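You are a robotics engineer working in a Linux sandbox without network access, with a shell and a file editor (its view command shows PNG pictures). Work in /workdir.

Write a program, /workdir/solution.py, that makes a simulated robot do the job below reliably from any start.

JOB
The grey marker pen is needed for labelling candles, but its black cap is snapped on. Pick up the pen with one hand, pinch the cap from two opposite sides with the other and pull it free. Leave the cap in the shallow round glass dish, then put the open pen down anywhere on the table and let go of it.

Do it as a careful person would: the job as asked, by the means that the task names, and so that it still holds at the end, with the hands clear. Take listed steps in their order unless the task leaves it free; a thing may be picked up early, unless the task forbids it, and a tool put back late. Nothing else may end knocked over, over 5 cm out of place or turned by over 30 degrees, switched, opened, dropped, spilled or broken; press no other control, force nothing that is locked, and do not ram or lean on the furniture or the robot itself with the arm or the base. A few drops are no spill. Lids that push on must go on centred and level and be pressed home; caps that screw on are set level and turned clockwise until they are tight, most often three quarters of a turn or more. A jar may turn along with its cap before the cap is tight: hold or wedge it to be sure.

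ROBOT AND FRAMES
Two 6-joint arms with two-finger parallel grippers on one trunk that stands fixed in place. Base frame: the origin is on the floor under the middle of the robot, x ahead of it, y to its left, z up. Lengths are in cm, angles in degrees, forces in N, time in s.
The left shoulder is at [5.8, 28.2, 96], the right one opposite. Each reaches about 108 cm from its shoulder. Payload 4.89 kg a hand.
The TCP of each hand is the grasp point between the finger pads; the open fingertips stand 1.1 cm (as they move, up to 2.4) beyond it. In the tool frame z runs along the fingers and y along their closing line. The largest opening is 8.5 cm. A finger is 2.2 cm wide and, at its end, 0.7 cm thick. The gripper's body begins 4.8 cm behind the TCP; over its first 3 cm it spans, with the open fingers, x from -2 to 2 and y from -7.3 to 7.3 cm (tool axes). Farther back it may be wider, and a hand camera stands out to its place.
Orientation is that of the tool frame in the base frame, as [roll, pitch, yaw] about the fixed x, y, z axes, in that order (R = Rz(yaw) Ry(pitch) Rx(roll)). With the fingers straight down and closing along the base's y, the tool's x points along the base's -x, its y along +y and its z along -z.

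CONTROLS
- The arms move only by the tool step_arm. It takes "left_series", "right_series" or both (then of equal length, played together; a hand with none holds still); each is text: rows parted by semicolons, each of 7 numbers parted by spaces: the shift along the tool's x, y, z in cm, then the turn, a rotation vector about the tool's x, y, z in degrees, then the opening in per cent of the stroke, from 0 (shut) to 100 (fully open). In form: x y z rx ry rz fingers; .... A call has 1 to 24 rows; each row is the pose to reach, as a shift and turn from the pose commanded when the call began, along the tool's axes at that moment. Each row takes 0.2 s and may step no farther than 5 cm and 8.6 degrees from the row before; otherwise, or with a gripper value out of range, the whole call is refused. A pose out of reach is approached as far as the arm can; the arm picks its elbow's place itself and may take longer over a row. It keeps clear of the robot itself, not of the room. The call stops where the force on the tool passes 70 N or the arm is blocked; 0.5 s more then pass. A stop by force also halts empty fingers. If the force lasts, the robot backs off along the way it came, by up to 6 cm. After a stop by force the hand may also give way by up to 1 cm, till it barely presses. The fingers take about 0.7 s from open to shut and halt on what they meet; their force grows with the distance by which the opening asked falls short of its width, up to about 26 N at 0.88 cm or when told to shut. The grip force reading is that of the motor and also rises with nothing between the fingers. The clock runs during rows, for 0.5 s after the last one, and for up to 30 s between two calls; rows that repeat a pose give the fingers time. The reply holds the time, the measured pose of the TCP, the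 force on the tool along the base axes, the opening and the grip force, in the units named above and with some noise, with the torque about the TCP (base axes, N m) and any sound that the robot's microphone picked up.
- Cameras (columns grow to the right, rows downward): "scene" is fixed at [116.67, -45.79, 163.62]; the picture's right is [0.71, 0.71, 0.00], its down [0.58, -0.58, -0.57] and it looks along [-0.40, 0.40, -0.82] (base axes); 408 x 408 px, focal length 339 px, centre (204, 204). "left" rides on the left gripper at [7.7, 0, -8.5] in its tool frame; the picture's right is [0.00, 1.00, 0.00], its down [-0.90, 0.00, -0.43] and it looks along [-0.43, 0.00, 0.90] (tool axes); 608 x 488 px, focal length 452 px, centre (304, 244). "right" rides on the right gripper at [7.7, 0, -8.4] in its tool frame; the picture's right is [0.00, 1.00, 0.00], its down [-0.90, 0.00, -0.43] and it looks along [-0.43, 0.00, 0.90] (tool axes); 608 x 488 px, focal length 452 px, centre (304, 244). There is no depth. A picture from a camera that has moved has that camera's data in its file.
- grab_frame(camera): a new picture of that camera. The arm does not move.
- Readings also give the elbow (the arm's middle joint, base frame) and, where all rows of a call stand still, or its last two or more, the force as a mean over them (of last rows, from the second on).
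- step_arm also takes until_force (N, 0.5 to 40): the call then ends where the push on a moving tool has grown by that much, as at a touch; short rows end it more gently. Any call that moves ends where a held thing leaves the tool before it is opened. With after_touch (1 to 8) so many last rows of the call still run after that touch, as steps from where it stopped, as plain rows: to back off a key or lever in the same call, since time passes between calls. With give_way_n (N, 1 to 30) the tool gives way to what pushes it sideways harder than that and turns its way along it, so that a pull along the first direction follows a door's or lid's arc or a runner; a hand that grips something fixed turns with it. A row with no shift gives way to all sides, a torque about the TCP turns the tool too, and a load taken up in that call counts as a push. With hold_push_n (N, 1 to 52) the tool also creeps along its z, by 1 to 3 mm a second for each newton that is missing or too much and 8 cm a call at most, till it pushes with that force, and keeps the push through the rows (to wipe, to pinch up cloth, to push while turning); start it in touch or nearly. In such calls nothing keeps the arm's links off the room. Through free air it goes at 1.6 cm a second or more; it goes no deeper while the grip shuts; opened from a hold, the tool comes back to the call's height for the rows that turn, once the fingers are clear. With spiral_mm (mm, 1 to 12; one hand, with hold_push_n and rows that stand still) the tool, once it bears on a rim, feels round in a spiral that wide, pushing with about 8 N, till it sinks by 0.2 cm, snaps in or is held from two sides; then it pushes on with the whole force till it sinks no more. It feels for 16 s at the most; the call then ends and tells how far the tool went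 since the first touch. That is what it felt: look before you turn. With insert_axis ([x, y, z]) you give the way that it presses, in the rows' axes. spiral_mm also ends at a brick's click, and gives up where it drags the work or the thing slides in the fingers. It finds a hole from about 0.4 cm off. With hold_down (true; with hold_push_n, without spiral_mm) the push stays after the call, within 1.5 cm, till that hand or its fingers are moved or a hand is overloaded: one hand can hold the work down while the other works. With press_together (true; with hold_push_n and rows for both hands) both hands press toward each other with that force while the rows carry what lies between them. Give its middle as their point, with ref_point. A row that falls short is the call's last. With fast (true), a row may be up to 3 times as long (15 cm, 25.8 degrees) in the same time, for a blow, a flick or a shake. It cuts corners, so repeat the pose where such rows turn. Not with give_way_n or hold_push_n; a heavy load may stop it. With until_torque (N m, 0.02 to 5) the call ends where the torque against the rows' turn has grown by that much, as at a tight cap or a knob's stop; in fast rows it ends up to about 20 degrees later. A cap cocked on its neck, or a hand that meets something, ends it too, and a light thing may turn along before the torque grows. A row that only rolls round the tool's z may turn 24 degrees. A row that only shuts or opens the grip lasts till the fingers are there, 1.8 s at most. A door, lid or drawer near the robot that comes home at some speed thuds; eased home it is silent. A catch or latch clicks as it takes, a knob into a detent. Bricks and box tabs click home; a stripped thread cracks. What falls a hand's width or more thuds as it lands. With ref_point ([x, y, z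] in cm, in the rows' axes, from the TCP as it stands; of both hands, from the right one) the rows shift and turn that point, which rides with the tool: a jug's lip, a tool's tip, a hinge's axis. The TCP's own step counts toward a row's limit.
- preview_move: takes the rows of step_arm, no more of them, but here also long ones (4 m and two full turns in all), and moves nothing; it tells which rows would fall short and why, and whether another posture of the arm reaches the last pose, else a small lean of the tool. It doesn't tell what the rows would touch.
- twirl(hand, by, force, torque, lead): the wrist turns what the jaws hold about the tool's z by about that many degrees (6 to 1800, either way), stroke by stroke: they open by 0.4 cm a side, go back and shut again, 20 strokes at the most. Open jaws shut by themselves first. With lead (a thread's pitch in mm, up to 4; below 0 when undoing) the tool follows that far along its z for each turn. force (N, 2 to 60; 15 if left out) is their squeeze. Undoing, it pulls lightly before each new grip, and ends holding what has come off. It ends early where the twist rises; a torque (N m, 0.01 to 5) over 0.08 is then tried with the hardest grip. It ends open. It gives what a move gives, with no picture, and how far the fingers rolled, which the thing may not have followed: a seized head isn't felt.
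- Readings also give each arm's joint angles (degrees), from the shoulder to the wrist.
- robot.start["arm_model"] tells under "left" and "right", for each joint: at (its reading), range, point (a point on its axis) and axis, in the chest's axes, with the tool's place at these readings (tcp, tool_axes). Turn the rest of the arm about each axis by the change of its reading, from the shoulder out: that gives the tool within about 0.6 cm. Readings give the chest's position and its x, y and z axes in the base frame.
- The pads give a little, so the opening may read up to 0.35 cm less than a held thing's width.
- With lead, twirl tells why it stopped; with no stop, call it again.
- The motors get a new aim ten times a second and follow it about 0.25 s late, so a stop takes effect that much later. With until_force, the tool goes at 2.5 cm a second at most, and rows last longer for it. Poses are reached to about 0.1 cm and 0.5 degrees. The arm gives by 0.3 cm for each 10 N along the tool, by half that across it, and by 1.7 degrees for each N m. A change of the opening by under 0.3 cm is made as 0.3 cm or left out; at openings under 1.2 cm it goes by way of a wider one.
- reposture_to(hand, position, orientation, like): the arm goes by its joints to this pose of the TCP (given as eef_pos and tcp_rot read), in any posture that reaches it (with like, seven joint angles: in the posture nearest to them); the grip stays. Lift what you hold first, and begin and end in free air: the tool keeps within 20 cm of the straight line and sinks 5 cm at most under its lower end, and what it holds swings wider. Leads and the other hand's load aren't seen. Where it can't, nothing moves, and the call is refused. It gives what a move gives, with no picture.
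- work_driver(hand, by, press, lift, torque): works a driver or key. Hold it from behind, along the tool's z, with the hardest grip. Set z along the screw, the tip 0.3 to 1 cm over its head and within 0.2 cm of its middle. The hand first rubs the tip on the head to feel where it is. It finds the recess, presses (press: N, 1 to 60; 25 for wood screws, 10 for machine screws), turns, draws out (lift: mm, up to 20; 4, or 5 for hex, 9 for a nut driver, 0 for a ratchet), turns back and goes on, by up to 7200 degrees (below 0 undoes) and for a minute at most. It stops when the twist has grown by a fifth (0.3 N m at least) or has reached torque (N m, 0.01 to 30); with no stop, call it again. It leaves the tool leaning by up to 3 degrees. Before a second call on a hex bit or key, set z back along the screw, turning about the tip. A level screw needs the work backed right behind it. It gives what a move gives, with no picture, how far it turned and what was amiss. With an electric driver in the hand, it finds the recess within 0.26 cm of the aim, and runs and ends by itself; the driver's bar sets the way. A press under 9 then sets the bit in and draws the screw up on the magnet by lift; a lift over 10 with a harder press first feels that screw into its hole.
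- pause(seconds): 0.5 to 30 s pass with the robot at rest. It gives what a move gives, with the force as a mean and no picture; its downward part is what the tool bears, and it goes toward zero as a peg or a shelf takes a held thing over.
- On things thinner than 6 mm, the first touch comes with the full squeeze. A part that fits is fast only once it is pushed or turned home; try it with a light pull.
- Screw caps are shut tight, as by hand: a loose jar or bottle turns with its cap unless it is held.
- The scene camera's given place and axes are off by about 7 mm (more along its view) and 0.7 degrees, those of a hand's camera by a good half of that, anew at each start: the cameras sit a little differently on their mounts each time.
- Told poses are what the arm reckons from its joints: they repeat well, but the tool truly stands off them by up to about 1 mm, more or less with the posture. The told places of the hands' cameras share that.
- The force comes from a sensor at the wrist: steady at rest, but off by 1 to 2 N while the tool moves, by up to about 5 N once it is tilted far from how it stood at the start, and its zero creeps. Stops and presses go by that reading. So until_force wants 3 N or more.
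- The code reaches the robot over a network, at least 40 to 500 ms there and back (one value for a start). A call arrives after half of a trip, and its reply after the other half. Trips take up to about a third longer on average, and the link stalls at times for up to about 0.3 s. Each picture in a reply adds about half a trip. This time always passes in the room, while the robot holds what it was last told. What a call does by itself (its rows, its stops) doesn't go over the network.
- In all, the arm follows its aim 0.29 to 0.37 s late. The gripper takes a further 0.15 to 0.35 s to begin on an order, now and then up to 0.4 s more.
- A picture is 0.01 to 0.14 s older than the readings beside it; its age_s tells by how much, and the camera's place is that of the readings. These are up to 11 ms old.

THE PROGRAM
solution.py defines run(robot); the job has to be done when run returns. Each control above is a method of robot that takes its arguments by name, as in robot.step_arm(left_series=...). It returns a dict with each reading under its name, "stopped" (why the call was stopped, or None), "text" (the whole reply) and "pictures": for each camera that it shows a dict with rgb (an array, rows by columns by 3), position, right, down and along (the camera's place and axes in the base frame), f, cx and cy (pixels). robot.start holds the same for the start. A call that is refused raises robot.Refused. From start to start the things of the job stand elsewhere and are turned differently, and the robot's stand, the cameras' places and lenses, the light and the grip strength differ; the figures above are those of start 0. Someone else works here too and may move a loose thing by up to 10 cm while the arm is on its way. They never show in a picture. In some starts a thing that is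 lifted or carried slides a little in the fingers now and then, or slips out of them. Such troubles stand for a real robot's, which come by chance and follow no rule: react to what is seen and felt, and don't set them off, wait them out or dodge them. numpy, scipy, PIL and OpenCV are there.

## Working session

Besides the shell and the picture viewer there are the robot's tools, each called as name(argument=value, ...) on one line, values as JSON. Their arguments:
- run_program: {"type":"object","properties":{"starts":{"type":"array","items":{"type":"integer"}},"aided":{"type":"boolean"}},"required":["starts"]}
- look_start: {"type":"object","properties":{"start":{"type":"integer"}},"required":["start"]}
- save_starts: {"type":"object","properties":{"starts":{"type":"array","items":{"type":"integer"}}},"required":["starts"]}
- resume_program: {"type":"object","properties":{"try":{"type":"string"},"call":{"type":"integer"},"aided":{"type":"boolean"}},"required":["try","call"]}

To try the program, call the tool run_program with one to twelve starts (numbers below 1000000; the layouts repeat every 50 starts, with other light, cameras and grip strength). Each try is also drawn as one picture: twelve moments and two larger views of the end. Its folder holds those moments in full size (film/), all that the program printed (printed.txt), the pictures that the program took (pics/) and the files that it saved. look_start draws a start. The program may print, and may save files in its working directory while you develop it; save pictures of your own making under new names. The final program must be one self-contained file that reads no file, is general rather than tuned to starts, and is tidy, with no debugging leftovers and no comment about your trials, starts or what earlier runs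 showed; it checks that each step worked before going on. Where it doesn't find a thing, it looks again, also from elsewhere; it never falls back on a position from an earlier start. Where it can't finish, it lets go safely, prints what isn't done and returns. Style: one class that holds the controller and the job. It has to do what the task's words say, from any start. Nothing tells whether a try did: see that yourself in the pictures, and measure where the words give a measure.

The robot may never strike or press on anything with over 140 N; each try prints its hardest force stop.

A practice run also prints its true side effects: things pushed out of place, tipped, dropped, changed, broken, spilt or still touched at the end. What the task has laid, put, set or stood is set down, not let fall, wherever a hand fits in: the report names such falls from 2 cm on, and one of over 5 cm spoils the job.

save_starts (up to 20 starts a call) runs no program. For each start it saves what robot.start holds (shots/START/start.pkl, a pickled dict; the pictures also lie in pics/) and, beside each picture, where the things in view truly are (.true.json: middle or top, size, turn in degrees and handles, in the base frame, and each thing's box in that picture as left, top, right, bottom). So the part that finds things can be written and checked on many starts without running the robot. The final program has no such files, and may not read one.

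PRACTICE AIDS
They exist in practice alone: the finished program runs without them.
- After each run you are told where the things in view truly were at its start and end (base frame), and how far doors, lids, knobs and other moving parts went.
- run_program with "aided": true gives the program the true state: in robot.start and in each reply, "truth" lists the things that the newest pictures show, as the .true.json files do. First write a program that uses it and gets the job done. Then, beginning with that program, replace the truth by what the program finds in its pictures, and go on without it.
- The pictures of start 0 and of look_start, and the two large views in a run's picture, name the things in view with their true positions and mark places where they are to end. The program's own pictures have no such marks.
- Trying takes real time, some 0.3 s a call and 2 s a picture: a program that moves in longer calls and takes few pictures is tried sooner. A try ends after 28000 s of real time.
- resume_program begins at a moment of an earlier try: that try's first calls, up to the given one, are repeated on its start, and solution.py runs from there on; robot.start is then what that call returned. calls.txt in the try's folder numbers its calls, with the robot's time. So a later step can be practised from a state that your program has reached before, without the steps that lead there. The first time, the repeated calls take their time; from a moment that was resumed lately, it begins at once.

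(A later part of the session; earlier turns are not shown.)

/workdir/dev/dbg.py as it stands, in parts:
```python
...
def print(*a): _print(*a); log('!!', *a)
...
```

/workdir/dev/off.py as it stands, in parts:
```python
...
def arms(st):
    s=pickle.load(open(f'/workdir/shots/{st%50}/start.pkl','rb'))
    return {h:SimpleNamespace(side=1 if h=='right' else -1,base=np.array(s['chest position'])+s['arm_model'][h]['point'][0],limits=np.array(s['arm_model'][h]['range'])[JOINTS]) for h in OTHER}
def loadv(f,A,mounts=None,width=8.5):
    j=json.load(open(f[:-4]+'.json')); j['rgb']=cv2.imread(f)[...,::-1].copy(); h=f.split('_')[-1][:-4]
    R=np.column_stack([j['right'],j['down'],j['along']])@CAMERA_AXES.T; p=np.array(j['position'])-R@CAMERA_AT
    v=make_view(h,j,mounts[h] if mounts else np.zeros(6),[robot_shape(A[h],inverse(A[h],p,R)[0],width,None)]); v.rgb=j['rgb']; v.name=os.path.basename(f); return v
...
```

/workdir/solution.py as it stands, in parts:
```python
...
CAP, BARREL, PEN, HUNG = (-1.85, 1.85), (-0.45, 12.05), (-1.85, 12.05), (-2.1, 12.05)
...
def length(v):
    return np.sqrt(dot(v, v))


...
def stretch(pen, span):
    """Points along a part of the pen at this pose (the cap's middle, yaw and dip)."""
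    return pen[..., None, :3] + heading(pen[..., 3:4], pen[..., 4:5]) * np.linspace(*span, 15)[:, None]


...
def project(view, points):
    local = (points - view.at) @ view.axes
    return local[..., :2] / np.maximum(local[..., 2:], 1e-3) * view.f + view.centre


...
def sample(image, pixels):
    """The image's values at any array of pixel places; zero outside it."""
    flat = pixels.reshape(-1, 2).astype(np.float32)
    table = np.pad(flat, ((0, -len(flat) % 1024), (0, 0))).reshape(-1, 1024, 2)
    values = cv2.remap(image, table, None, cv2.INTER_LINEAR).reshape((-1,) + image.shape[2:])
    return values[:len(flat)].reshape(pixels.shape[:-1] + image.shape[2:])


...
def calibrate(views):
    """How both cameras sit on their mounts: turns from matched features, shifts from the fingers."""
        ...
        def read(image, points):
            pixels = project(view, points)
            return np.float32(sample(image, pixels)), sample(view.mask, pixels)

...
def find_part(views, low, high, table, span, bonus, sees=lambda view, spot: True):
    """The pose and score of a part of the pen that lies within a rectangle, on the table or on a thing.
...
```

run_program(starts=[36625,533877,155657,915011,238507,537657])

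```text
start 36625: the program ran to its end; ended at 349 s after 155 calls; force stops 0; side effects: none; picture: runs/071_start36625/film.png
truly, at the start (base frame, cm): marker pen middle [97.0, 2.2, 85.0], turned 0.0 degrees; glass dish middle [110.0, -24.9, 76.7], turned -90.0 degrees; round scale power key middle [81.2, -36.2, 77.8], slid to -0.0 (shut 0.0, open 0.1); round scale tare key middle [81.4, -27.7, 77.8], slid to -0.0 (shut 0.0, open 0.1); round scale middle [87.7, -32.1, 76.9], turned -92.0 degrees; tall steel jug middle [90.7, -13.6, 82.1], turned -29.0 degrees; shallow plastic cup middle [81.8, -57.1, 77.1], turned -90.0 degrees; small steel jug middle [91.1, -54.2, 81.1], turned 67.0 degrees; marker cap middle [96.9, 8.0, 85.0], turned 0.0 degrees
truly, at the end (base frame, cm): marker pen middle [85.6, 21.8, 76.5], turned -2.0 degrees; glass dish middle [110.0, -24.9, 76.7], turned -90.0 degrees; shallow plastic cup middle [81.8, -57.1, 77.1], turned -90.0 degrees; round scale power key middle [81.2, -36.2, 77.8], slid to -0.0 (shut 0.0, open 0.1); small steel jug middle [91.1, -54.2, 81.1], turned 67.0 degrees
truly, parts that move: round scale power key slides from 0 (shut) to 1 (open) mm: -0 at the start, -0 to -0 on the way, -0 at the end; round scale tare key slides from 0 (shut) to 1 (open) mm: -0 at the start, -0 to -0 on the way, -0 at the end; thermometer trigger slides from 0 (shut) to 5 (open) mm: -0 at the start, -0 to -0 on the way, -0 at the end

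start 533877: the program ran to its end; ended at 310 s after 156 calls; force stops 0; side effects: none; picture: runs/071_start533877/film.png
truly, at the start (base frame, cm): marker pen middle [92.0, 2.2, 85.0], turned 0.0 degrees; glass dish middle [105.0, -24.9, 76.7], turned -90.0 degrees; round scale tare key middle [76.4, -27.7, 77.8], slid to -0.0 (shut 0.0, open 0.1); round scale power key middle [76.2, -36.2, 77.8], slid to -0.0 (shut 0.0, open 0.1); tall steel jug middle [85.7, -13.6, 82.1], turned -29.0 degrees; round scale middle [82.7, -32.1, 76.9], turned -92.0 degrees; bar spoon middle [87.1, -48.9, 88.8], turned -116.0 degrees; wick holder middle [100.6, -14.7, 86.5], turned -78.0 degrees; card stand middle [97.0, -29.8, 77.7], turned -34.0 degrees; wick middle [100.5, -14.5, 84.5], turned -90.0 degrees; grey candle jar middle [100.5, -14.5, 81.1], turned -90.0 degrees; small steel jug middle [86.1, -54.2, 81.1], turned 67.0 degrees; candle middle [92.0, 3.0, 80.3], turned -90.0 degrees; shallow plastic cup middle [76.8, -57.1, 77.1], turned -90.0 degrees; marker cap middle [91.9, 8.0, 85.0], turned 0.0 degrees
truly, at the end (base frame, cm): marker pen middle [81.3, 20.8, 76.5], turned -7.0 degrees; glass dish middle [105.0, -24.9, 76.7], turned -90.0 degrees; bar spoon middle [87.1, -48.9, 88.8], turned -116.0 degrees; shallow plastic cup middle [76.8, -57.1, 77.1], turned -90.0 degrees; round scale power key middle [76.2, -36.2, 77.8], slid to -0.0 (shut 0.0, open 0.1); small steel jug middle [86.1, -54.2, 81.1], turned 67.0 degrees; hot plate plug middle [94.7, 48.0, 83.8], turned 90.0 degrees; round scale tare key middle [76.4, -27.7, 77.8], slid to -0.0 (shut 0.0, open 0.1); round scale middle [82.7, -32.1, 76.9], turned -92.0 degrees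; wick holder middle [99.6, -53.8, 86.5], turned -128.0 degrees
truly, parts that move: round scale tare key slides from 0 (shut) to 1 (open) mm: -0 at the start, -0 to -0 on the way, -0 at the end; round scale power key slides from 0 (shut) to 1 (open) mm: -0 at the start, -0 to -0 on the way, -0 at the end; thermometer trigger slides from 0 (shut) to 5 (open) mm: -0 at the start, -0 to -0 on the way, -0 at the end

start 155657: the program ran to its end; ended at 691 s after 322 calls; force stops 0; side effects: none; picture: runs/071_start155657/film.png
truly, at the start (base frame, cm): marker pen middle [97.0, 2.2, 85.0], turned 0.0 degrees; glass dish middle [110.0, -0.9, 76.7], turned -128.0 degrees; marker cap middle [96.9, 8.0, 85.0], turned 0.0 degrees; round scale tare key middle [81.4, -27.7, 77.8], slid to -0.0 (shut 0.0, open 0.1); round scale power key middle [81.2, -36.2, 77.8], slid to -0.0 (shut 0.0, open 0.1); candle middle [97.0, 3.0, 80.3], turned -90.0 degrees
truly, at the end (base frame, cm): marker pen middle [81.7, 2.5, 76.5], turned 1.0 degrees; glass dish middle [110.0, -0.9, 76.7], turned -128.0 degrees; bar spoon middle [92.1, -48.8, 88.8], turned -116.0 degrees; shallow plastic cup middle [81.9, -57.1, 77.1], turned -90.0 degrees; round scale power key middle [81.2, -36.2, 77.8], slid to -0.0 (shut 0.0, open 0.1); small steel jug middle [91.1, -54.2, 81.1], turned 67.0 degrees
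truly, parts that move: round scale tare key slides from 0 (shut) to 1 (open) mm: -0 at the start, -0 to -0 on the way, -0 at the end; round scale power key slides from 0 (shut) to 1 (open) mm: -0 at the start, -0 to -0 on the way, -0 at the end; thermometer trigger slides from 0 (shut) to 5 (open) mm: -0 at the start, -0 to -0 on the way, -0 at the end

start 915011: the program ran to its end; ended at 388 s after 196 calls; force stops 0; side effects: none; picture: runs/071_start915011/film.png
truly, at the start (base frame, cm): marker pen middle [102.0, 7.2, 85.0], turned 0.0 degrees; glass dish middle [115.0, -19.9, 76.7], turned -90.0 degrees; round scale tare key middle [86.4, -22.7, 77.8], slid to -0.0 (shut 0.0, open 0.1); round scale power key middle [86.2, -31.2, 77.8], slid to -0.0 (shut 0.0, open 0.1); round scale middle [92.7, -27.1, 76.9], turned -92.0 degrees; tall steel jug middle [95.7, -8.6, 82.1], turned -29.0 degrees; bar spoon middle [97.1, -43.9, 88.8], turned -116.0 degrees
truly, at the end (base frame, cm): marker pen middle [92.6, 25.8, 76.5], turned -28.0 degrees; glass dish middle [115.0, -19.9, 76.7], turned -90.0 degrees; bar spoon middle [97.1, -43.9, 88.8], turned -116.0 degrees; shallow plastic cup middle [86.8, -52.1, 77.1], turned -90.0 degrees
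truly, parts that move: round scale tare key slides from 0 (shut) to 1 (open) mm: -0 at the start, -0 to -0 on the way, -0 at the end; round scale power key slides from 0 (shut) to 1 (open) mm: -0 at the start, -0 to -0 on the way, -0 at the end; thermometer trigger slides from 0 (shut) to 5 (open) mm: -0 at the start, -0 to -0 on the way, -0 at the end

start 238507: the program ran to its end; ended at 493 s after 243 calls; force stops 0; side effects: none; picture: runs/071_start238507/film.png
truly, at the start (base frame, cm): marker pen middle [97.0, 2.2, 85.0], turned 0.0 degrees; glass dish middle [110.0, -0.9, 76.7], turned -128.0 degrees; round scale power key middle [81.2, -36.2, 77.8], slid to -0.0 (shut 0.0, open 0.1); round scale tare key middle [81.4, -27.7, 77.8], slid to -0.0 (shut 0.0, open 0.1); round scale middle [87.7, -32.1, 76.9], turned -92.0 degrees; tall steel jug middle [90.7, -13.6, 82.1], turned -29.0 degrees; shallow plastic cup middle [81.8, -57.1, 77.1], turned -90.0 degrees; small steel jug middle [91.1, -54.2, 81.1], turned 67.0 degrees; marker cap middle [96.9, 8.0, 85.0], turned 0.0 degrees; card stand middle [102.0, -29.8, 77.7], turned -34.0 degrees
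truly, at the end (base frame, cm): marker pen middle [82.2, 2.9, 76.5], turned 0.0 degrees; glass dish middle [110.0, -0.9, 76.7], turned -128.0 degrees; shallow plastic cup middle [81.8, -57.1, 77.1], turned -90.0 degrees; round scale power key middle [81.2, -36.2, 77.8], slid to -0.0 (shut 0.0, open 0.1); small steel jug middle [91.1, -54.2, 81.1], turned 67.0 degrees
truly, parts that move: round scale power key slides from 0 (shut) to 1 (open) mm: -0 at the start, -0 to -0 on the way, -0 at the end; round scale tare key slides from 0 (shut) to 1 (open) mm: -0 at the start, -0 to -0 on the way, -0 at the end; thermometer trigger slides from 0 (shut) to 5 (open) mm: -0 at the start, -0 to -0 on the way, -0 at the end
Setback: the pen has slipped from the right hand.

start 537657: the program ran to its end; ended at 464 s after 203 calls; force stops 0; side effects: none; picture: runs/071_start537657/film.png
truly, at the start (base frame, cm): marker pen middle [97.0, 2.2, 85.0], turned 0.0 degrees; glass dish middle [110.0, -0.9, 76.7], turned -128.0 degrees; round scale tare key middle [81.4, -27.7, 77.8], slid to -0.0 (shut 0.0, open 0.1)
truly, at the end (base frame, cm): marker pen middle [81.1, 1.2, 76.5], turned 0.0 degrees; glass dish middle [110.0, -0.9, 76.7], turned -128.0 degrees; bar spoon middle [92.1, -48.9, 88.8], turned -116.0 degrees; shallow plastic cup middle [81.8, -57.1, 77.1], turned -90.0 degrees; round scale power key middle [81.2, -36.2, 77.8], slid to -0.0 (shut 0.0, open 0.1); small steel jug middle [91.1, -54.2, 81.1], turned 67.0 degrees
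truly, parts that move: round scale tare key slides from 0 (shut) to 1 (open) mm: -0 at the start, -0 to -0 on the way, -0 at the end; round scale power key slides from 0 (shut) to 1 (open) mm: -0 at the start, -0 to -0 on the way, -0 at the end; thermometer trigger slides from 0 (shut) to 5 (open) mm: -0 at the start, -0 to -0 on the way, -0 at the end
```

```bash
cd /workdir; cat > /tmp/ends.py <<'E'
import cv2,numpy as np,sys,glob
ims=[]
for d in sorted(glob.glob(f'/workdir/runs/{sys.argv[1]}_start*')):
    im=cv2.resize(cv2.imread(d+'/film.png')[600:,120:520],None,fx=1.3,fy=1.3,interpolation=cv2.INTER_CUBIC); cv2.putText(im,d.split('start')[1],(5,20),0,.7,(0,255,0),2); ims.append(im)
ims+=[np.zeros_like(ims[0])]*(6-len(ims))
cv2.imwrite('/tmp/m.png',np.vstack([np.hstack(ims[:3]),np.hstack(ims[3:])]))
E
python3 /tmp/ends.py 071; awk '$1>=105 && $4=="grab_frame"{printf "%s ",$1}' runs/071_start155657/calls.txt
```

```text
107 117 119 131 133 139 141 146 148 152 160 163 172 174 176 178 182 184 204 206 208 210 212 214 216 218 220 222 224 227 229 231 233 235 237 239 241 243 245 247 252 254 256 258 260 262 264 266 268 270 272 275 277 279 281 283 285 287 289 291 293 295 300 302 305 319 321 
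```

View /tmp/m.png

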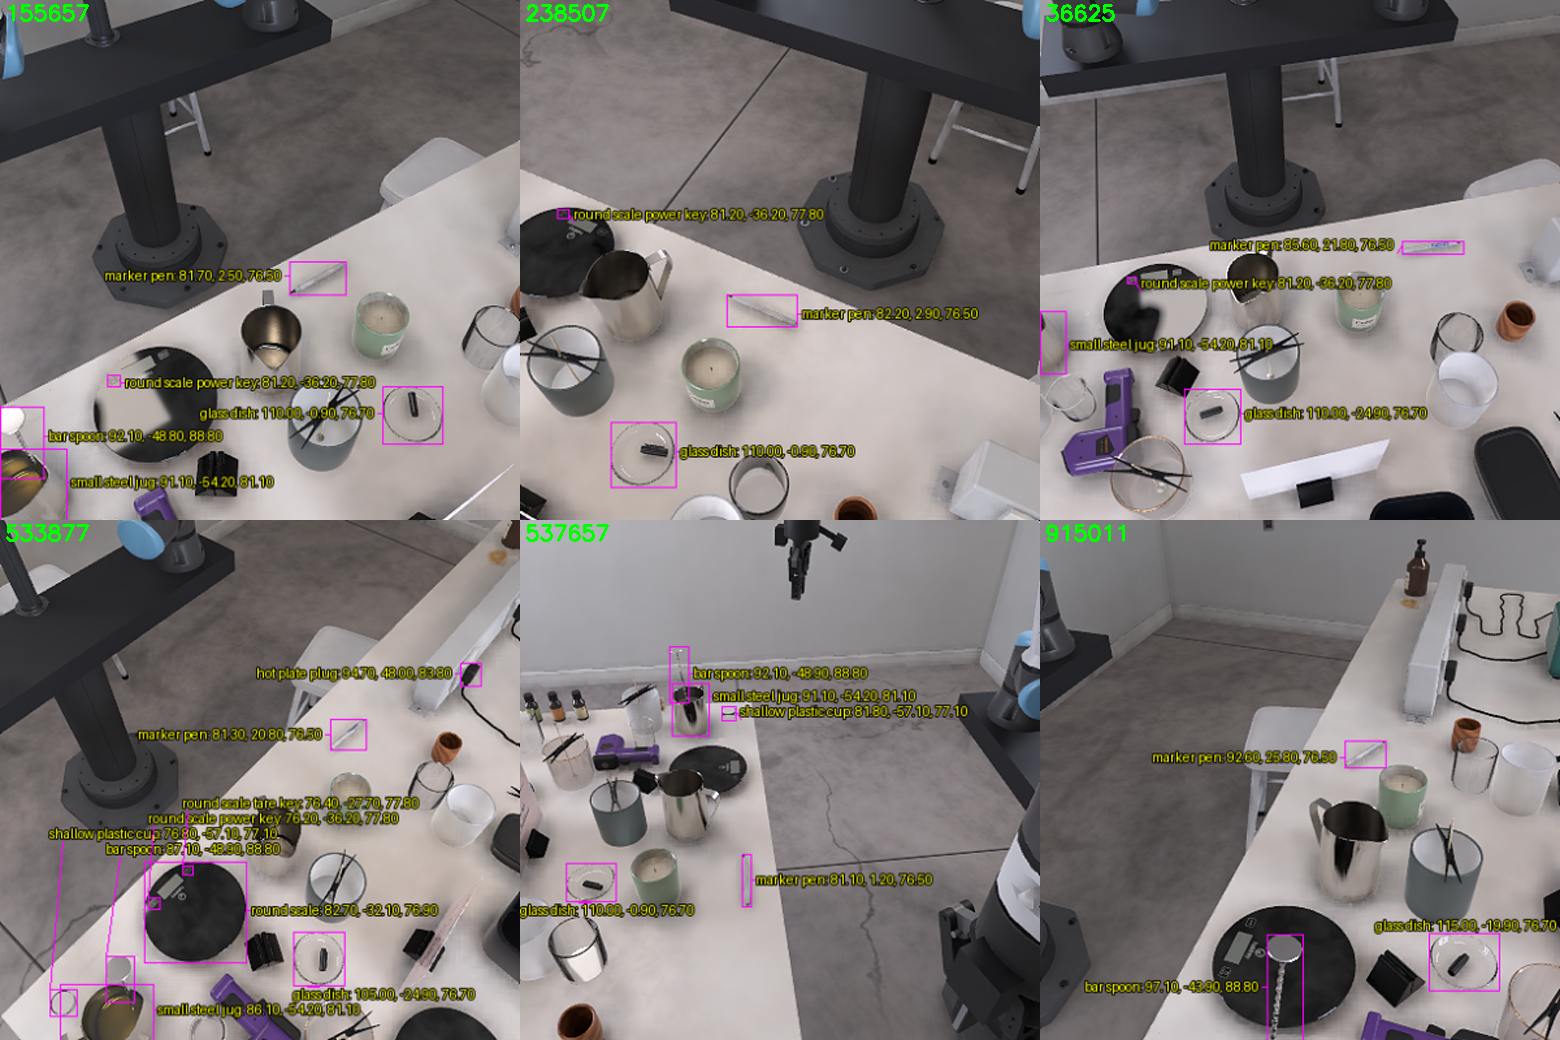

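run_program(starts=[862981,49100,7856,110444,480575,363909])

```text
start 862981: the program ran to its end; ended at 333 s after 153 calls; force stops 0; side effects: none; picture: runs/072_start862981/film.png
truly, at the start (base frame, cm): marker pen middle [97.0, 2.2, 85.0], turned 0.0 degrees; glass dish middle [110.0, -24.9, 76.7], turned -90.0 degrees; round scale tare key middle [81.4, -27.7, 77.8], slid to -0.0 (shut 0.0, open 0.1); round scale power key middle [81.2, -36.2, 77.8], slid to -0.0 (shut 0.0, open 0.1); round scale middle [87.7, -32.1, 76.9], turned -92.0 degrees
truly, at the end (base frame, cm): marker pen middle [85.3, 22.7, 76.5], turned -1.0 degrees; glass dish middle [109.7, -24.4, 76.7], turned -90.0 degrees; bar spoon middle [92.1, -48.9, 88.8], turned -116.0 degrees; shallow plastic cup middle [81.8, -57.1, 77.1], turned -90.0 degrees; round scale power key middle [81.2, -36.2, 77.8], slid to -0.0 (shut 0.0, open 0.1); small steel jug middle [91.1, -54.2, 81.1], turned 67.0 degrees
truly, parts that move: round scale tare key slides from 0 (shut) to 1 (open) mm: -0 at the start, -0 to -0 on the way, -0 at the end; round scale power key slides from 0 (shut) to 1 (open) mm: -0 at the start, -0 to -0 on the way, -0 at the end; thermometer trigger slides from 0 (shut) to 5 (open) mm: -0 at the start, -0 to -0 on the way, -0 at the end

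start 49100: the program ran to its end; ended at 1617 s after 667 calls; force stops 0; side effects: none; picture: runs/072_start49100/film.png
truly, at the start (base frame, cm): marker pen middle [97.0, 7.2, 85.0], turned 0.0 degrees; glass dish middle [117.0, -17.2, 76.7], turned -83.0 degrees; round scale tare key middle [81.4, -22.7, 77.8], slid to -0.0 (shut 0.0, open 0.1); round scale power key middle [81.2, -31.2, 77.8], slid to -0.0 (shut 0.0, open 0.1); bar spoon middle [92.1, -43.9, 88.8], turned -116.0 degrees; round scale middle [87.7, -27.1, 76.9], turned -92.0 degrees
truly, at the end (base frame, cm): marker pen middle [88.0, 25.4, 76.5], turned -35.0 degrees; glass dish middle [117.0, -17.2, 76.7], turned -83.0 degrees; bar spoon middle [92.1, -43.9, 88.8], turned -116.0 degrees; shallow plastic cup middle [81.8, -52.1, 77.1], turned -90.0 degrees; small steel jug middle [91.1, -49.2, 81.1], turned 67.0 degrees; round scale power key middle [81.2, -31.2, 77.8], slid to -0.0 (shut 0.0, open 0.1)
truly, parts that move: round scale tare key slides from 0 (shut) to 1 (open) mm: -0 at the start, -0 to -0 on the way, -0 at the end; round scale power key slides from 0 (shut) to 1 (open) mm: -0 at the start, -0 to -0 on the way, -0 at the end; thermometer trigger slides from 0 (shut) to 5 (open) mm: -0 at the start, -0 to -0 on the way, -0 at the end
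Setback: the cap has slipped from the left hand.
Setback: the cap has slipped from the left hand.
Setback: the cap has slipped from the left hand.
Setback: the open pen has been moved.
Setback: the left hand has missed its grip.
Setback: the open pen has slipped from the left hand.
Setback: the open pen has slipped from the right hand.
Setback: the cap does not go over the nib.
Setback: the cap has fallen off the nib.

start 7856: the program ran to its end; ended at 423 s after 195 calls; force stops 0; side effects: none; picture: runs/072_start7856/film.png
truly, at the start (base frame, cm): marker pen middle [102.0, 2.2, 85.0], turned 0.0 degrees; glass dish middle [120.5, -2.2, 76.7], turned 165.0 degrees; round scale tare key middle [86.4, -27.7, 77.8], slid to -0.0 (shut 0.0, open 0.1)
truly, at the end (base frame, cm): marker pen middle [92.6, 21.9, 76.5], turned -35.0 degrees; glass dish middle [120.5, -2.2, 76.7], turned 165.0 degrees; shallow plastic cup middle [86.8, -57.1, 77.1], turned -90.0 degrees; round scale power key middle [86.2, -36.2, 77.8], slid to -0.0 (shut 0.0, open 0.1)
truly, parts that move: round scale tare key slides from 0 (shut) to 1 (open) mm: -0 at the start, -0 to -0 on the way, -0 at the end; round scale power key slides from 0 (shut) to 1 (open) mm: -0 at the start, -0 to -0 on the way, -0 at the end; thermometer trigger slides from 0 (shut) to 5 (open) mm: -0 at the start, -0 to -0 on the way, -0 at the end

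start 110444: the program ran to its end; ended at 293 s after 155 calls; force stops 0; side effects: none; picture: runs/072_start110444/film.png
truly, at the start (base frame, cm): marker pen middle [97.0, 2.2, 85.0], turned 0.0 degrees; glass dish middle [110.0, -24.9, 76.7], turned -90.0 degrees; round scale tare key middle [81.4, -27.7, 77.8], slid to -0.0 (shut 0.0, open 0.1); round scale power key middle [81.2, -36.2, 77.8], slid to -0.0 (shut 0.0, open 0.1); marker cap middle [96.9, 8.0, 85.0], turned 0.0 degrees; round scale middle [87.7, -32.1, 76.9], turned -92.0 degrees; tall steel jug middle [90.7, -13.6, 82.1], turned -29.0 degrees
truly, at the end (base frame, cm): marker pen middle [85.8, 22.0, 76.5], turned -2.0 degrees; glass dish middle [110.0, -24.9, 76.7], turned -90.0 degrees; bar spoon middle [92.1, -48.9, 88.8], turned -116.0 degrees; shallow plastic cup middle [81.8, -57.1, 77.1], turned -90.0 degrees; round scale power key middle [81.2, -36.2, 77.8], slid to -0.0 (shut 0.0, open 0.1); small steel jug middle [91.1, -54.2, 81.1], turned 67.0 degrees
truly, parts that move: round scale tare key slides from 0 (shut) to 1 (open) mm: -0 at the start, -0 to -0 on the way, -0 at the end; round scale power key slides from 0 (shut) to 1 (open) mm: -0 at the start, -0 to -0 on the way, -0 at the end; thermometer trigger slides from 0 (shut) to 5 (open) mm: -0 at the start, -0 to -0 on the way, -0 at the end

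start 480575: the program ran to its end; ended at 290 s after 155 calls; force stops 0; side effects: none; picture: runs/072_start480575/film.png
truly, at the start (base frame, cm): marker pen middle [97.0, 2.2, 85.0], turned 0.0 degrees; glass dish middle [110.0, -24.9, 76.7], turned -90.0 degrees; round scale tare key middle [81.4, -27.7, 77.8], slid to -0.0 (shut 0.0, open 0.1); round scale power key middle [81.2, -36.2, 77.8], slid to -0.0 (shut 0.0, open 0.1); round scale middle [87.7, -32.1, 76.9], turned -92.0 degrees
truly, at the end (base frame, cm): marker pen middle [85.5, 22.9, 76.5], turned -2.0 degrees; glass dish middle [110.0, -24.9, 76.7], turned -90.0 degrees; shallow plastic cup middle [81.8, -57.1, 77.1], turned -90.0 degrees; round scale power key middle [81.2, -36.2, 77.8], slid to -0.0 (shut 0.0, open 0.1); small steel jug middle [91.1, -54.2, 81.1], turned 67.0 degrees
truly, parts that move: round scale tare key slides from 0 (shut) to 1 (open) mm: -0 at the start, -0 to -0 on the way, -0 at the end; round scale power key slides from 0 (shut) to 1 (open) mm: -0 at the start, -0 to -0 on the way, -0 at the end; thermometer trigger slides from 0 (shut) to 5 (open) mm: -0 at the start, -0 to -0 on the way, -0 at the end

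start 363909: the program ran to its end; ended at 409 s after 198 calls; force stops 0; side effects: none; picture: runs/072_start363909/film.png
truly, at the start (base frame, cm): marker pen middle [102.0, 2.2, 85.0], turned 0.0 degrees; glass dish middle [119.0, -0.2, 76.7], turned -135.0 degrees; round scale power key middle [86.2, -36.2, 77.8], slid to -0.0 (shut 0.0, open 0.1); round scale tare key middle [86.4, -27.7, 77.8], slid to -0.0 (shut 0.0, open 0.1); bar spoon middle [97.1, -48.8, 88.8], turned -116.0 degrees; round scale middle [92.7, -32.1, 76.9], turned -92.0 degrees; shallow plastic cup middle [86.9, -57.1, 77.1], turned -90.0 degrees; small steel jug middle [96.1, -54.2, 81.1], turned 67.0 degrees; tall steel jug middle [95.7, -13.6, 82.1], turned -29.0 degrees
truly, at the end (base frame, cm): marker pen middle [85.3, -0.4, 76.5], turned 0.0 degrees; glass dish middle [119.0, -0.2, 76.7], turned -135.0 degrees; bar spoon middle [97.1, -48.8, 88.8], turned -116.0 degrees; shallow plastic cup middle [86.9, -57.1, 77.1], turned -90.0 degrees; round scale power key middle [86.2, -36.2, 77.8], slid to -0.0 (shut 0.0, open 0.1)
truly, parts that move: round scale power key slides from 0 (shut) to 1 (open) mm: -0 at the start, -0 to -0 on the way, -0 at the end; round scale tare key slides from 0 (shut) to 1 (open) mm: -0 at the start, -0 to -0 on the way, -0 at the end; thermometer trigger slides from 0 (shut) to 5 (open) mm: -0 at the start, -0 to -0 on the way, -0 at the end
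```

```bash
cd /workdir; python3 /tmp/ends.py 072
```

```text
(no output)
```

View /tmp/m.png

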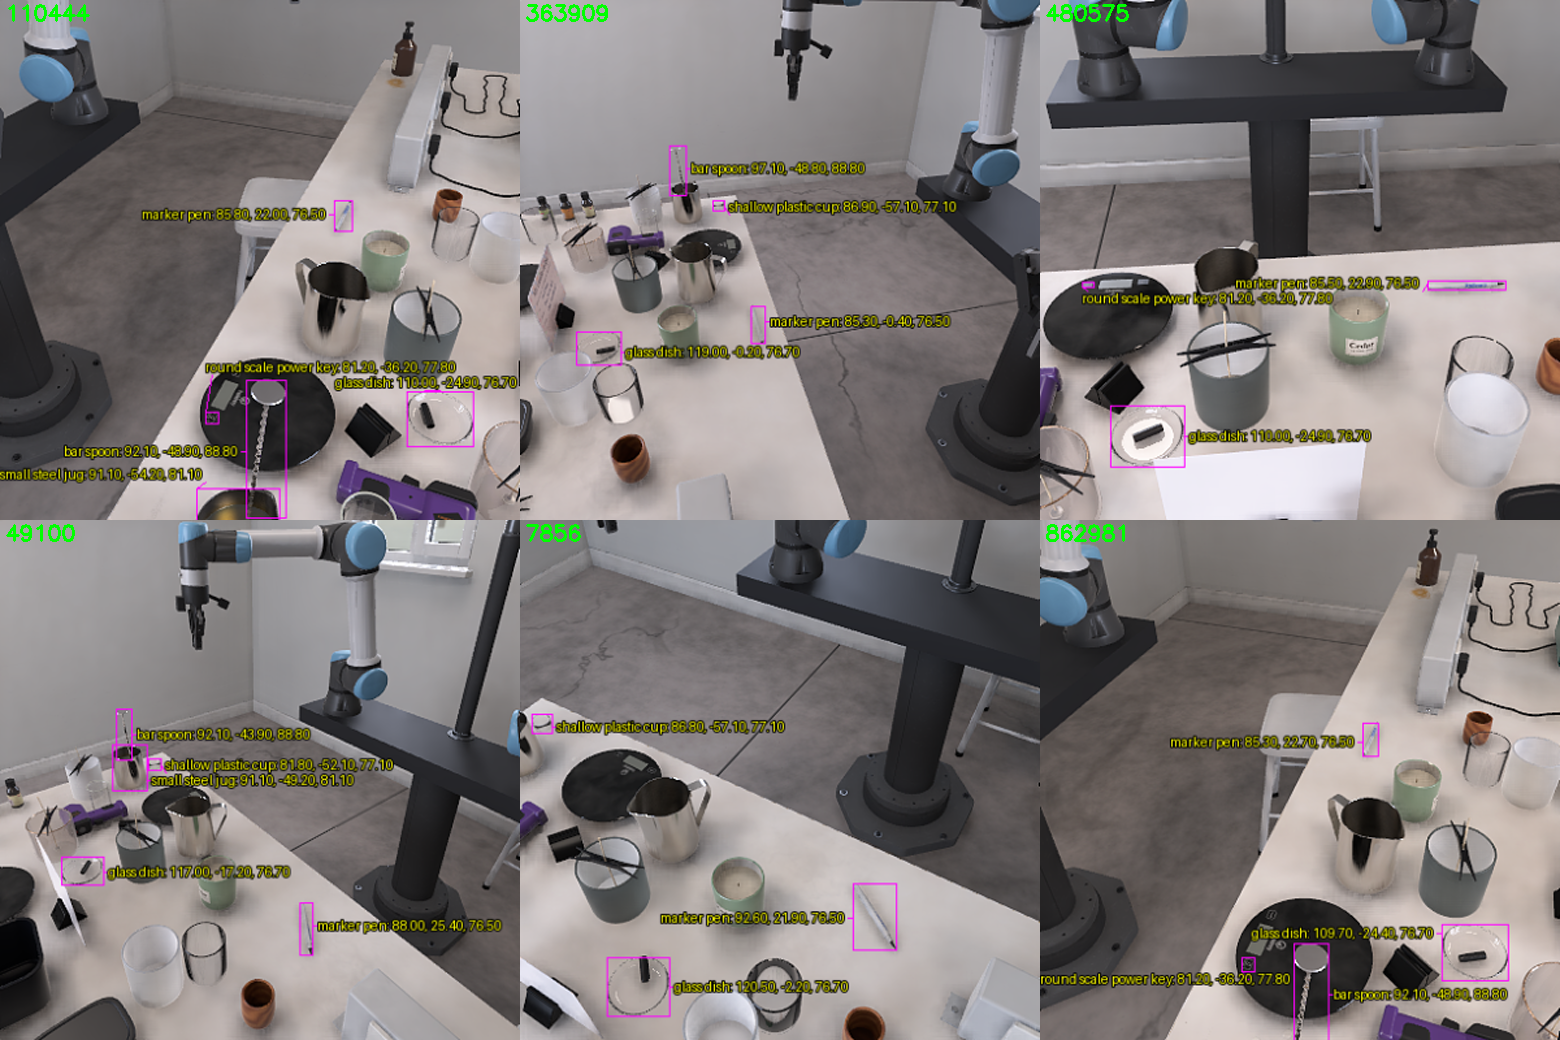

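```bash
cd /workdir; cmp solution.py runs/072_start7856/solution.py && cmp solution.py runs/071_start36625/solution.py && echo same; cat > /tmp/t80.py <<'E'
exec(open('/workdir/dev/off.py').read())
run='072_start7856'
P=[p for p in sorted(glob.glob(f'/workdir/runs/{run}/pics/*.png'),key=lambda p:int(p.split('/')[-1].split('_')[0])) if '/000_' not in p]
A=arms(6); m=calibrate([loadv(f,A) for f in P[:44]]); V=[loadv(f,A,m,1.0) for f in P[44:]]
dish=np.array([120.5,-2.2,76.9]); near=[v for v in V if length(v.at-dish)<36 and sample(v.mask,project(v,dish))][-2:]
cap,s=find_part(near,dish[:2]-6,dish[:2]+6,76.3,CAP,lambda p,s:np.zeros(len(p))); print([v.name for v in near],cap,s,length(cap[:2]-dish[:2]),length(stretch(cap,CAP)[[0,-1],:2]-dish[:2]))
ims=[]
for v in near:
    x,y=project(v,dish).astype(int); ims.append(cv2.resize(np.pad(v.rgb,((110,110),(110,110),(0,0)))[y:y+220,x:x+220],None,fx=2,fy=2))
cv2.imwrite('/tmp/m.png',np.hstack(ims)[...,::-1])
E
python3 /tmp/t80.py; ps -eo pid,pgid,args | grep -i "mem.log\|sleep" | grep -v grep; grep -rl "mem.log" /tmp/*.sh 2>/dev/null; grep -h Setback runs/07[12]_*/printed.txt | sort | uniq -c
```

```text
same
['197_right.png', '200_right.png'] [118.45  -3.32  76.85  54.83  -0.01] 0.7098874178799716 2.3343739948060414 [4.08 1.06]
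 6941  6932 sh -c while true; do free -m | awk "NR==2{print \$3}"; sleep 3; done
10031  6932 sleep 3
      1 Setback: the cap does not go over the nib.
      1 Setback: the cap has fallen off the nib.
      3 Setback: the cap has slipped from the left hand.
      1 Setback: the left hand has missed its grip.
      1 Setback: the open pen has been moved.
      1 Setback: the open pen has slipped from the left hand.
      1 Setback: the open pen has slipped from the right hand.
      1 Setback: the pen has slipped from the right hand.
```

View /tmp/m.png

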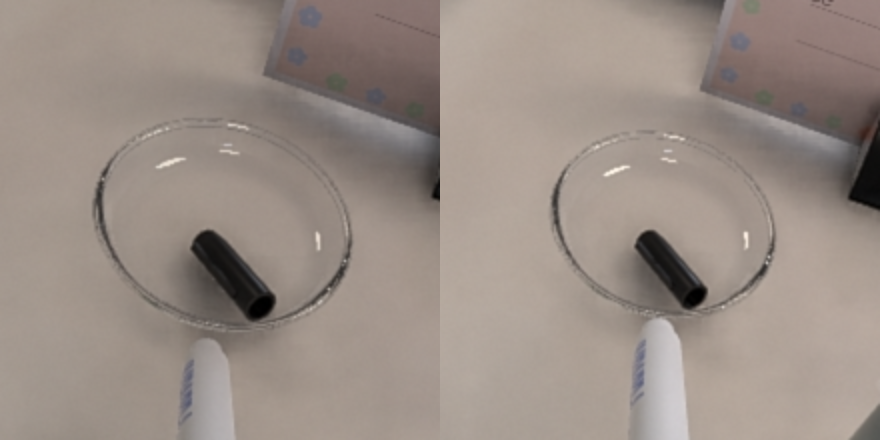

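```bash
kill 6941; cd /workdir; cmp solution.py dev/final_071.py && echo final
```

```text
final
```

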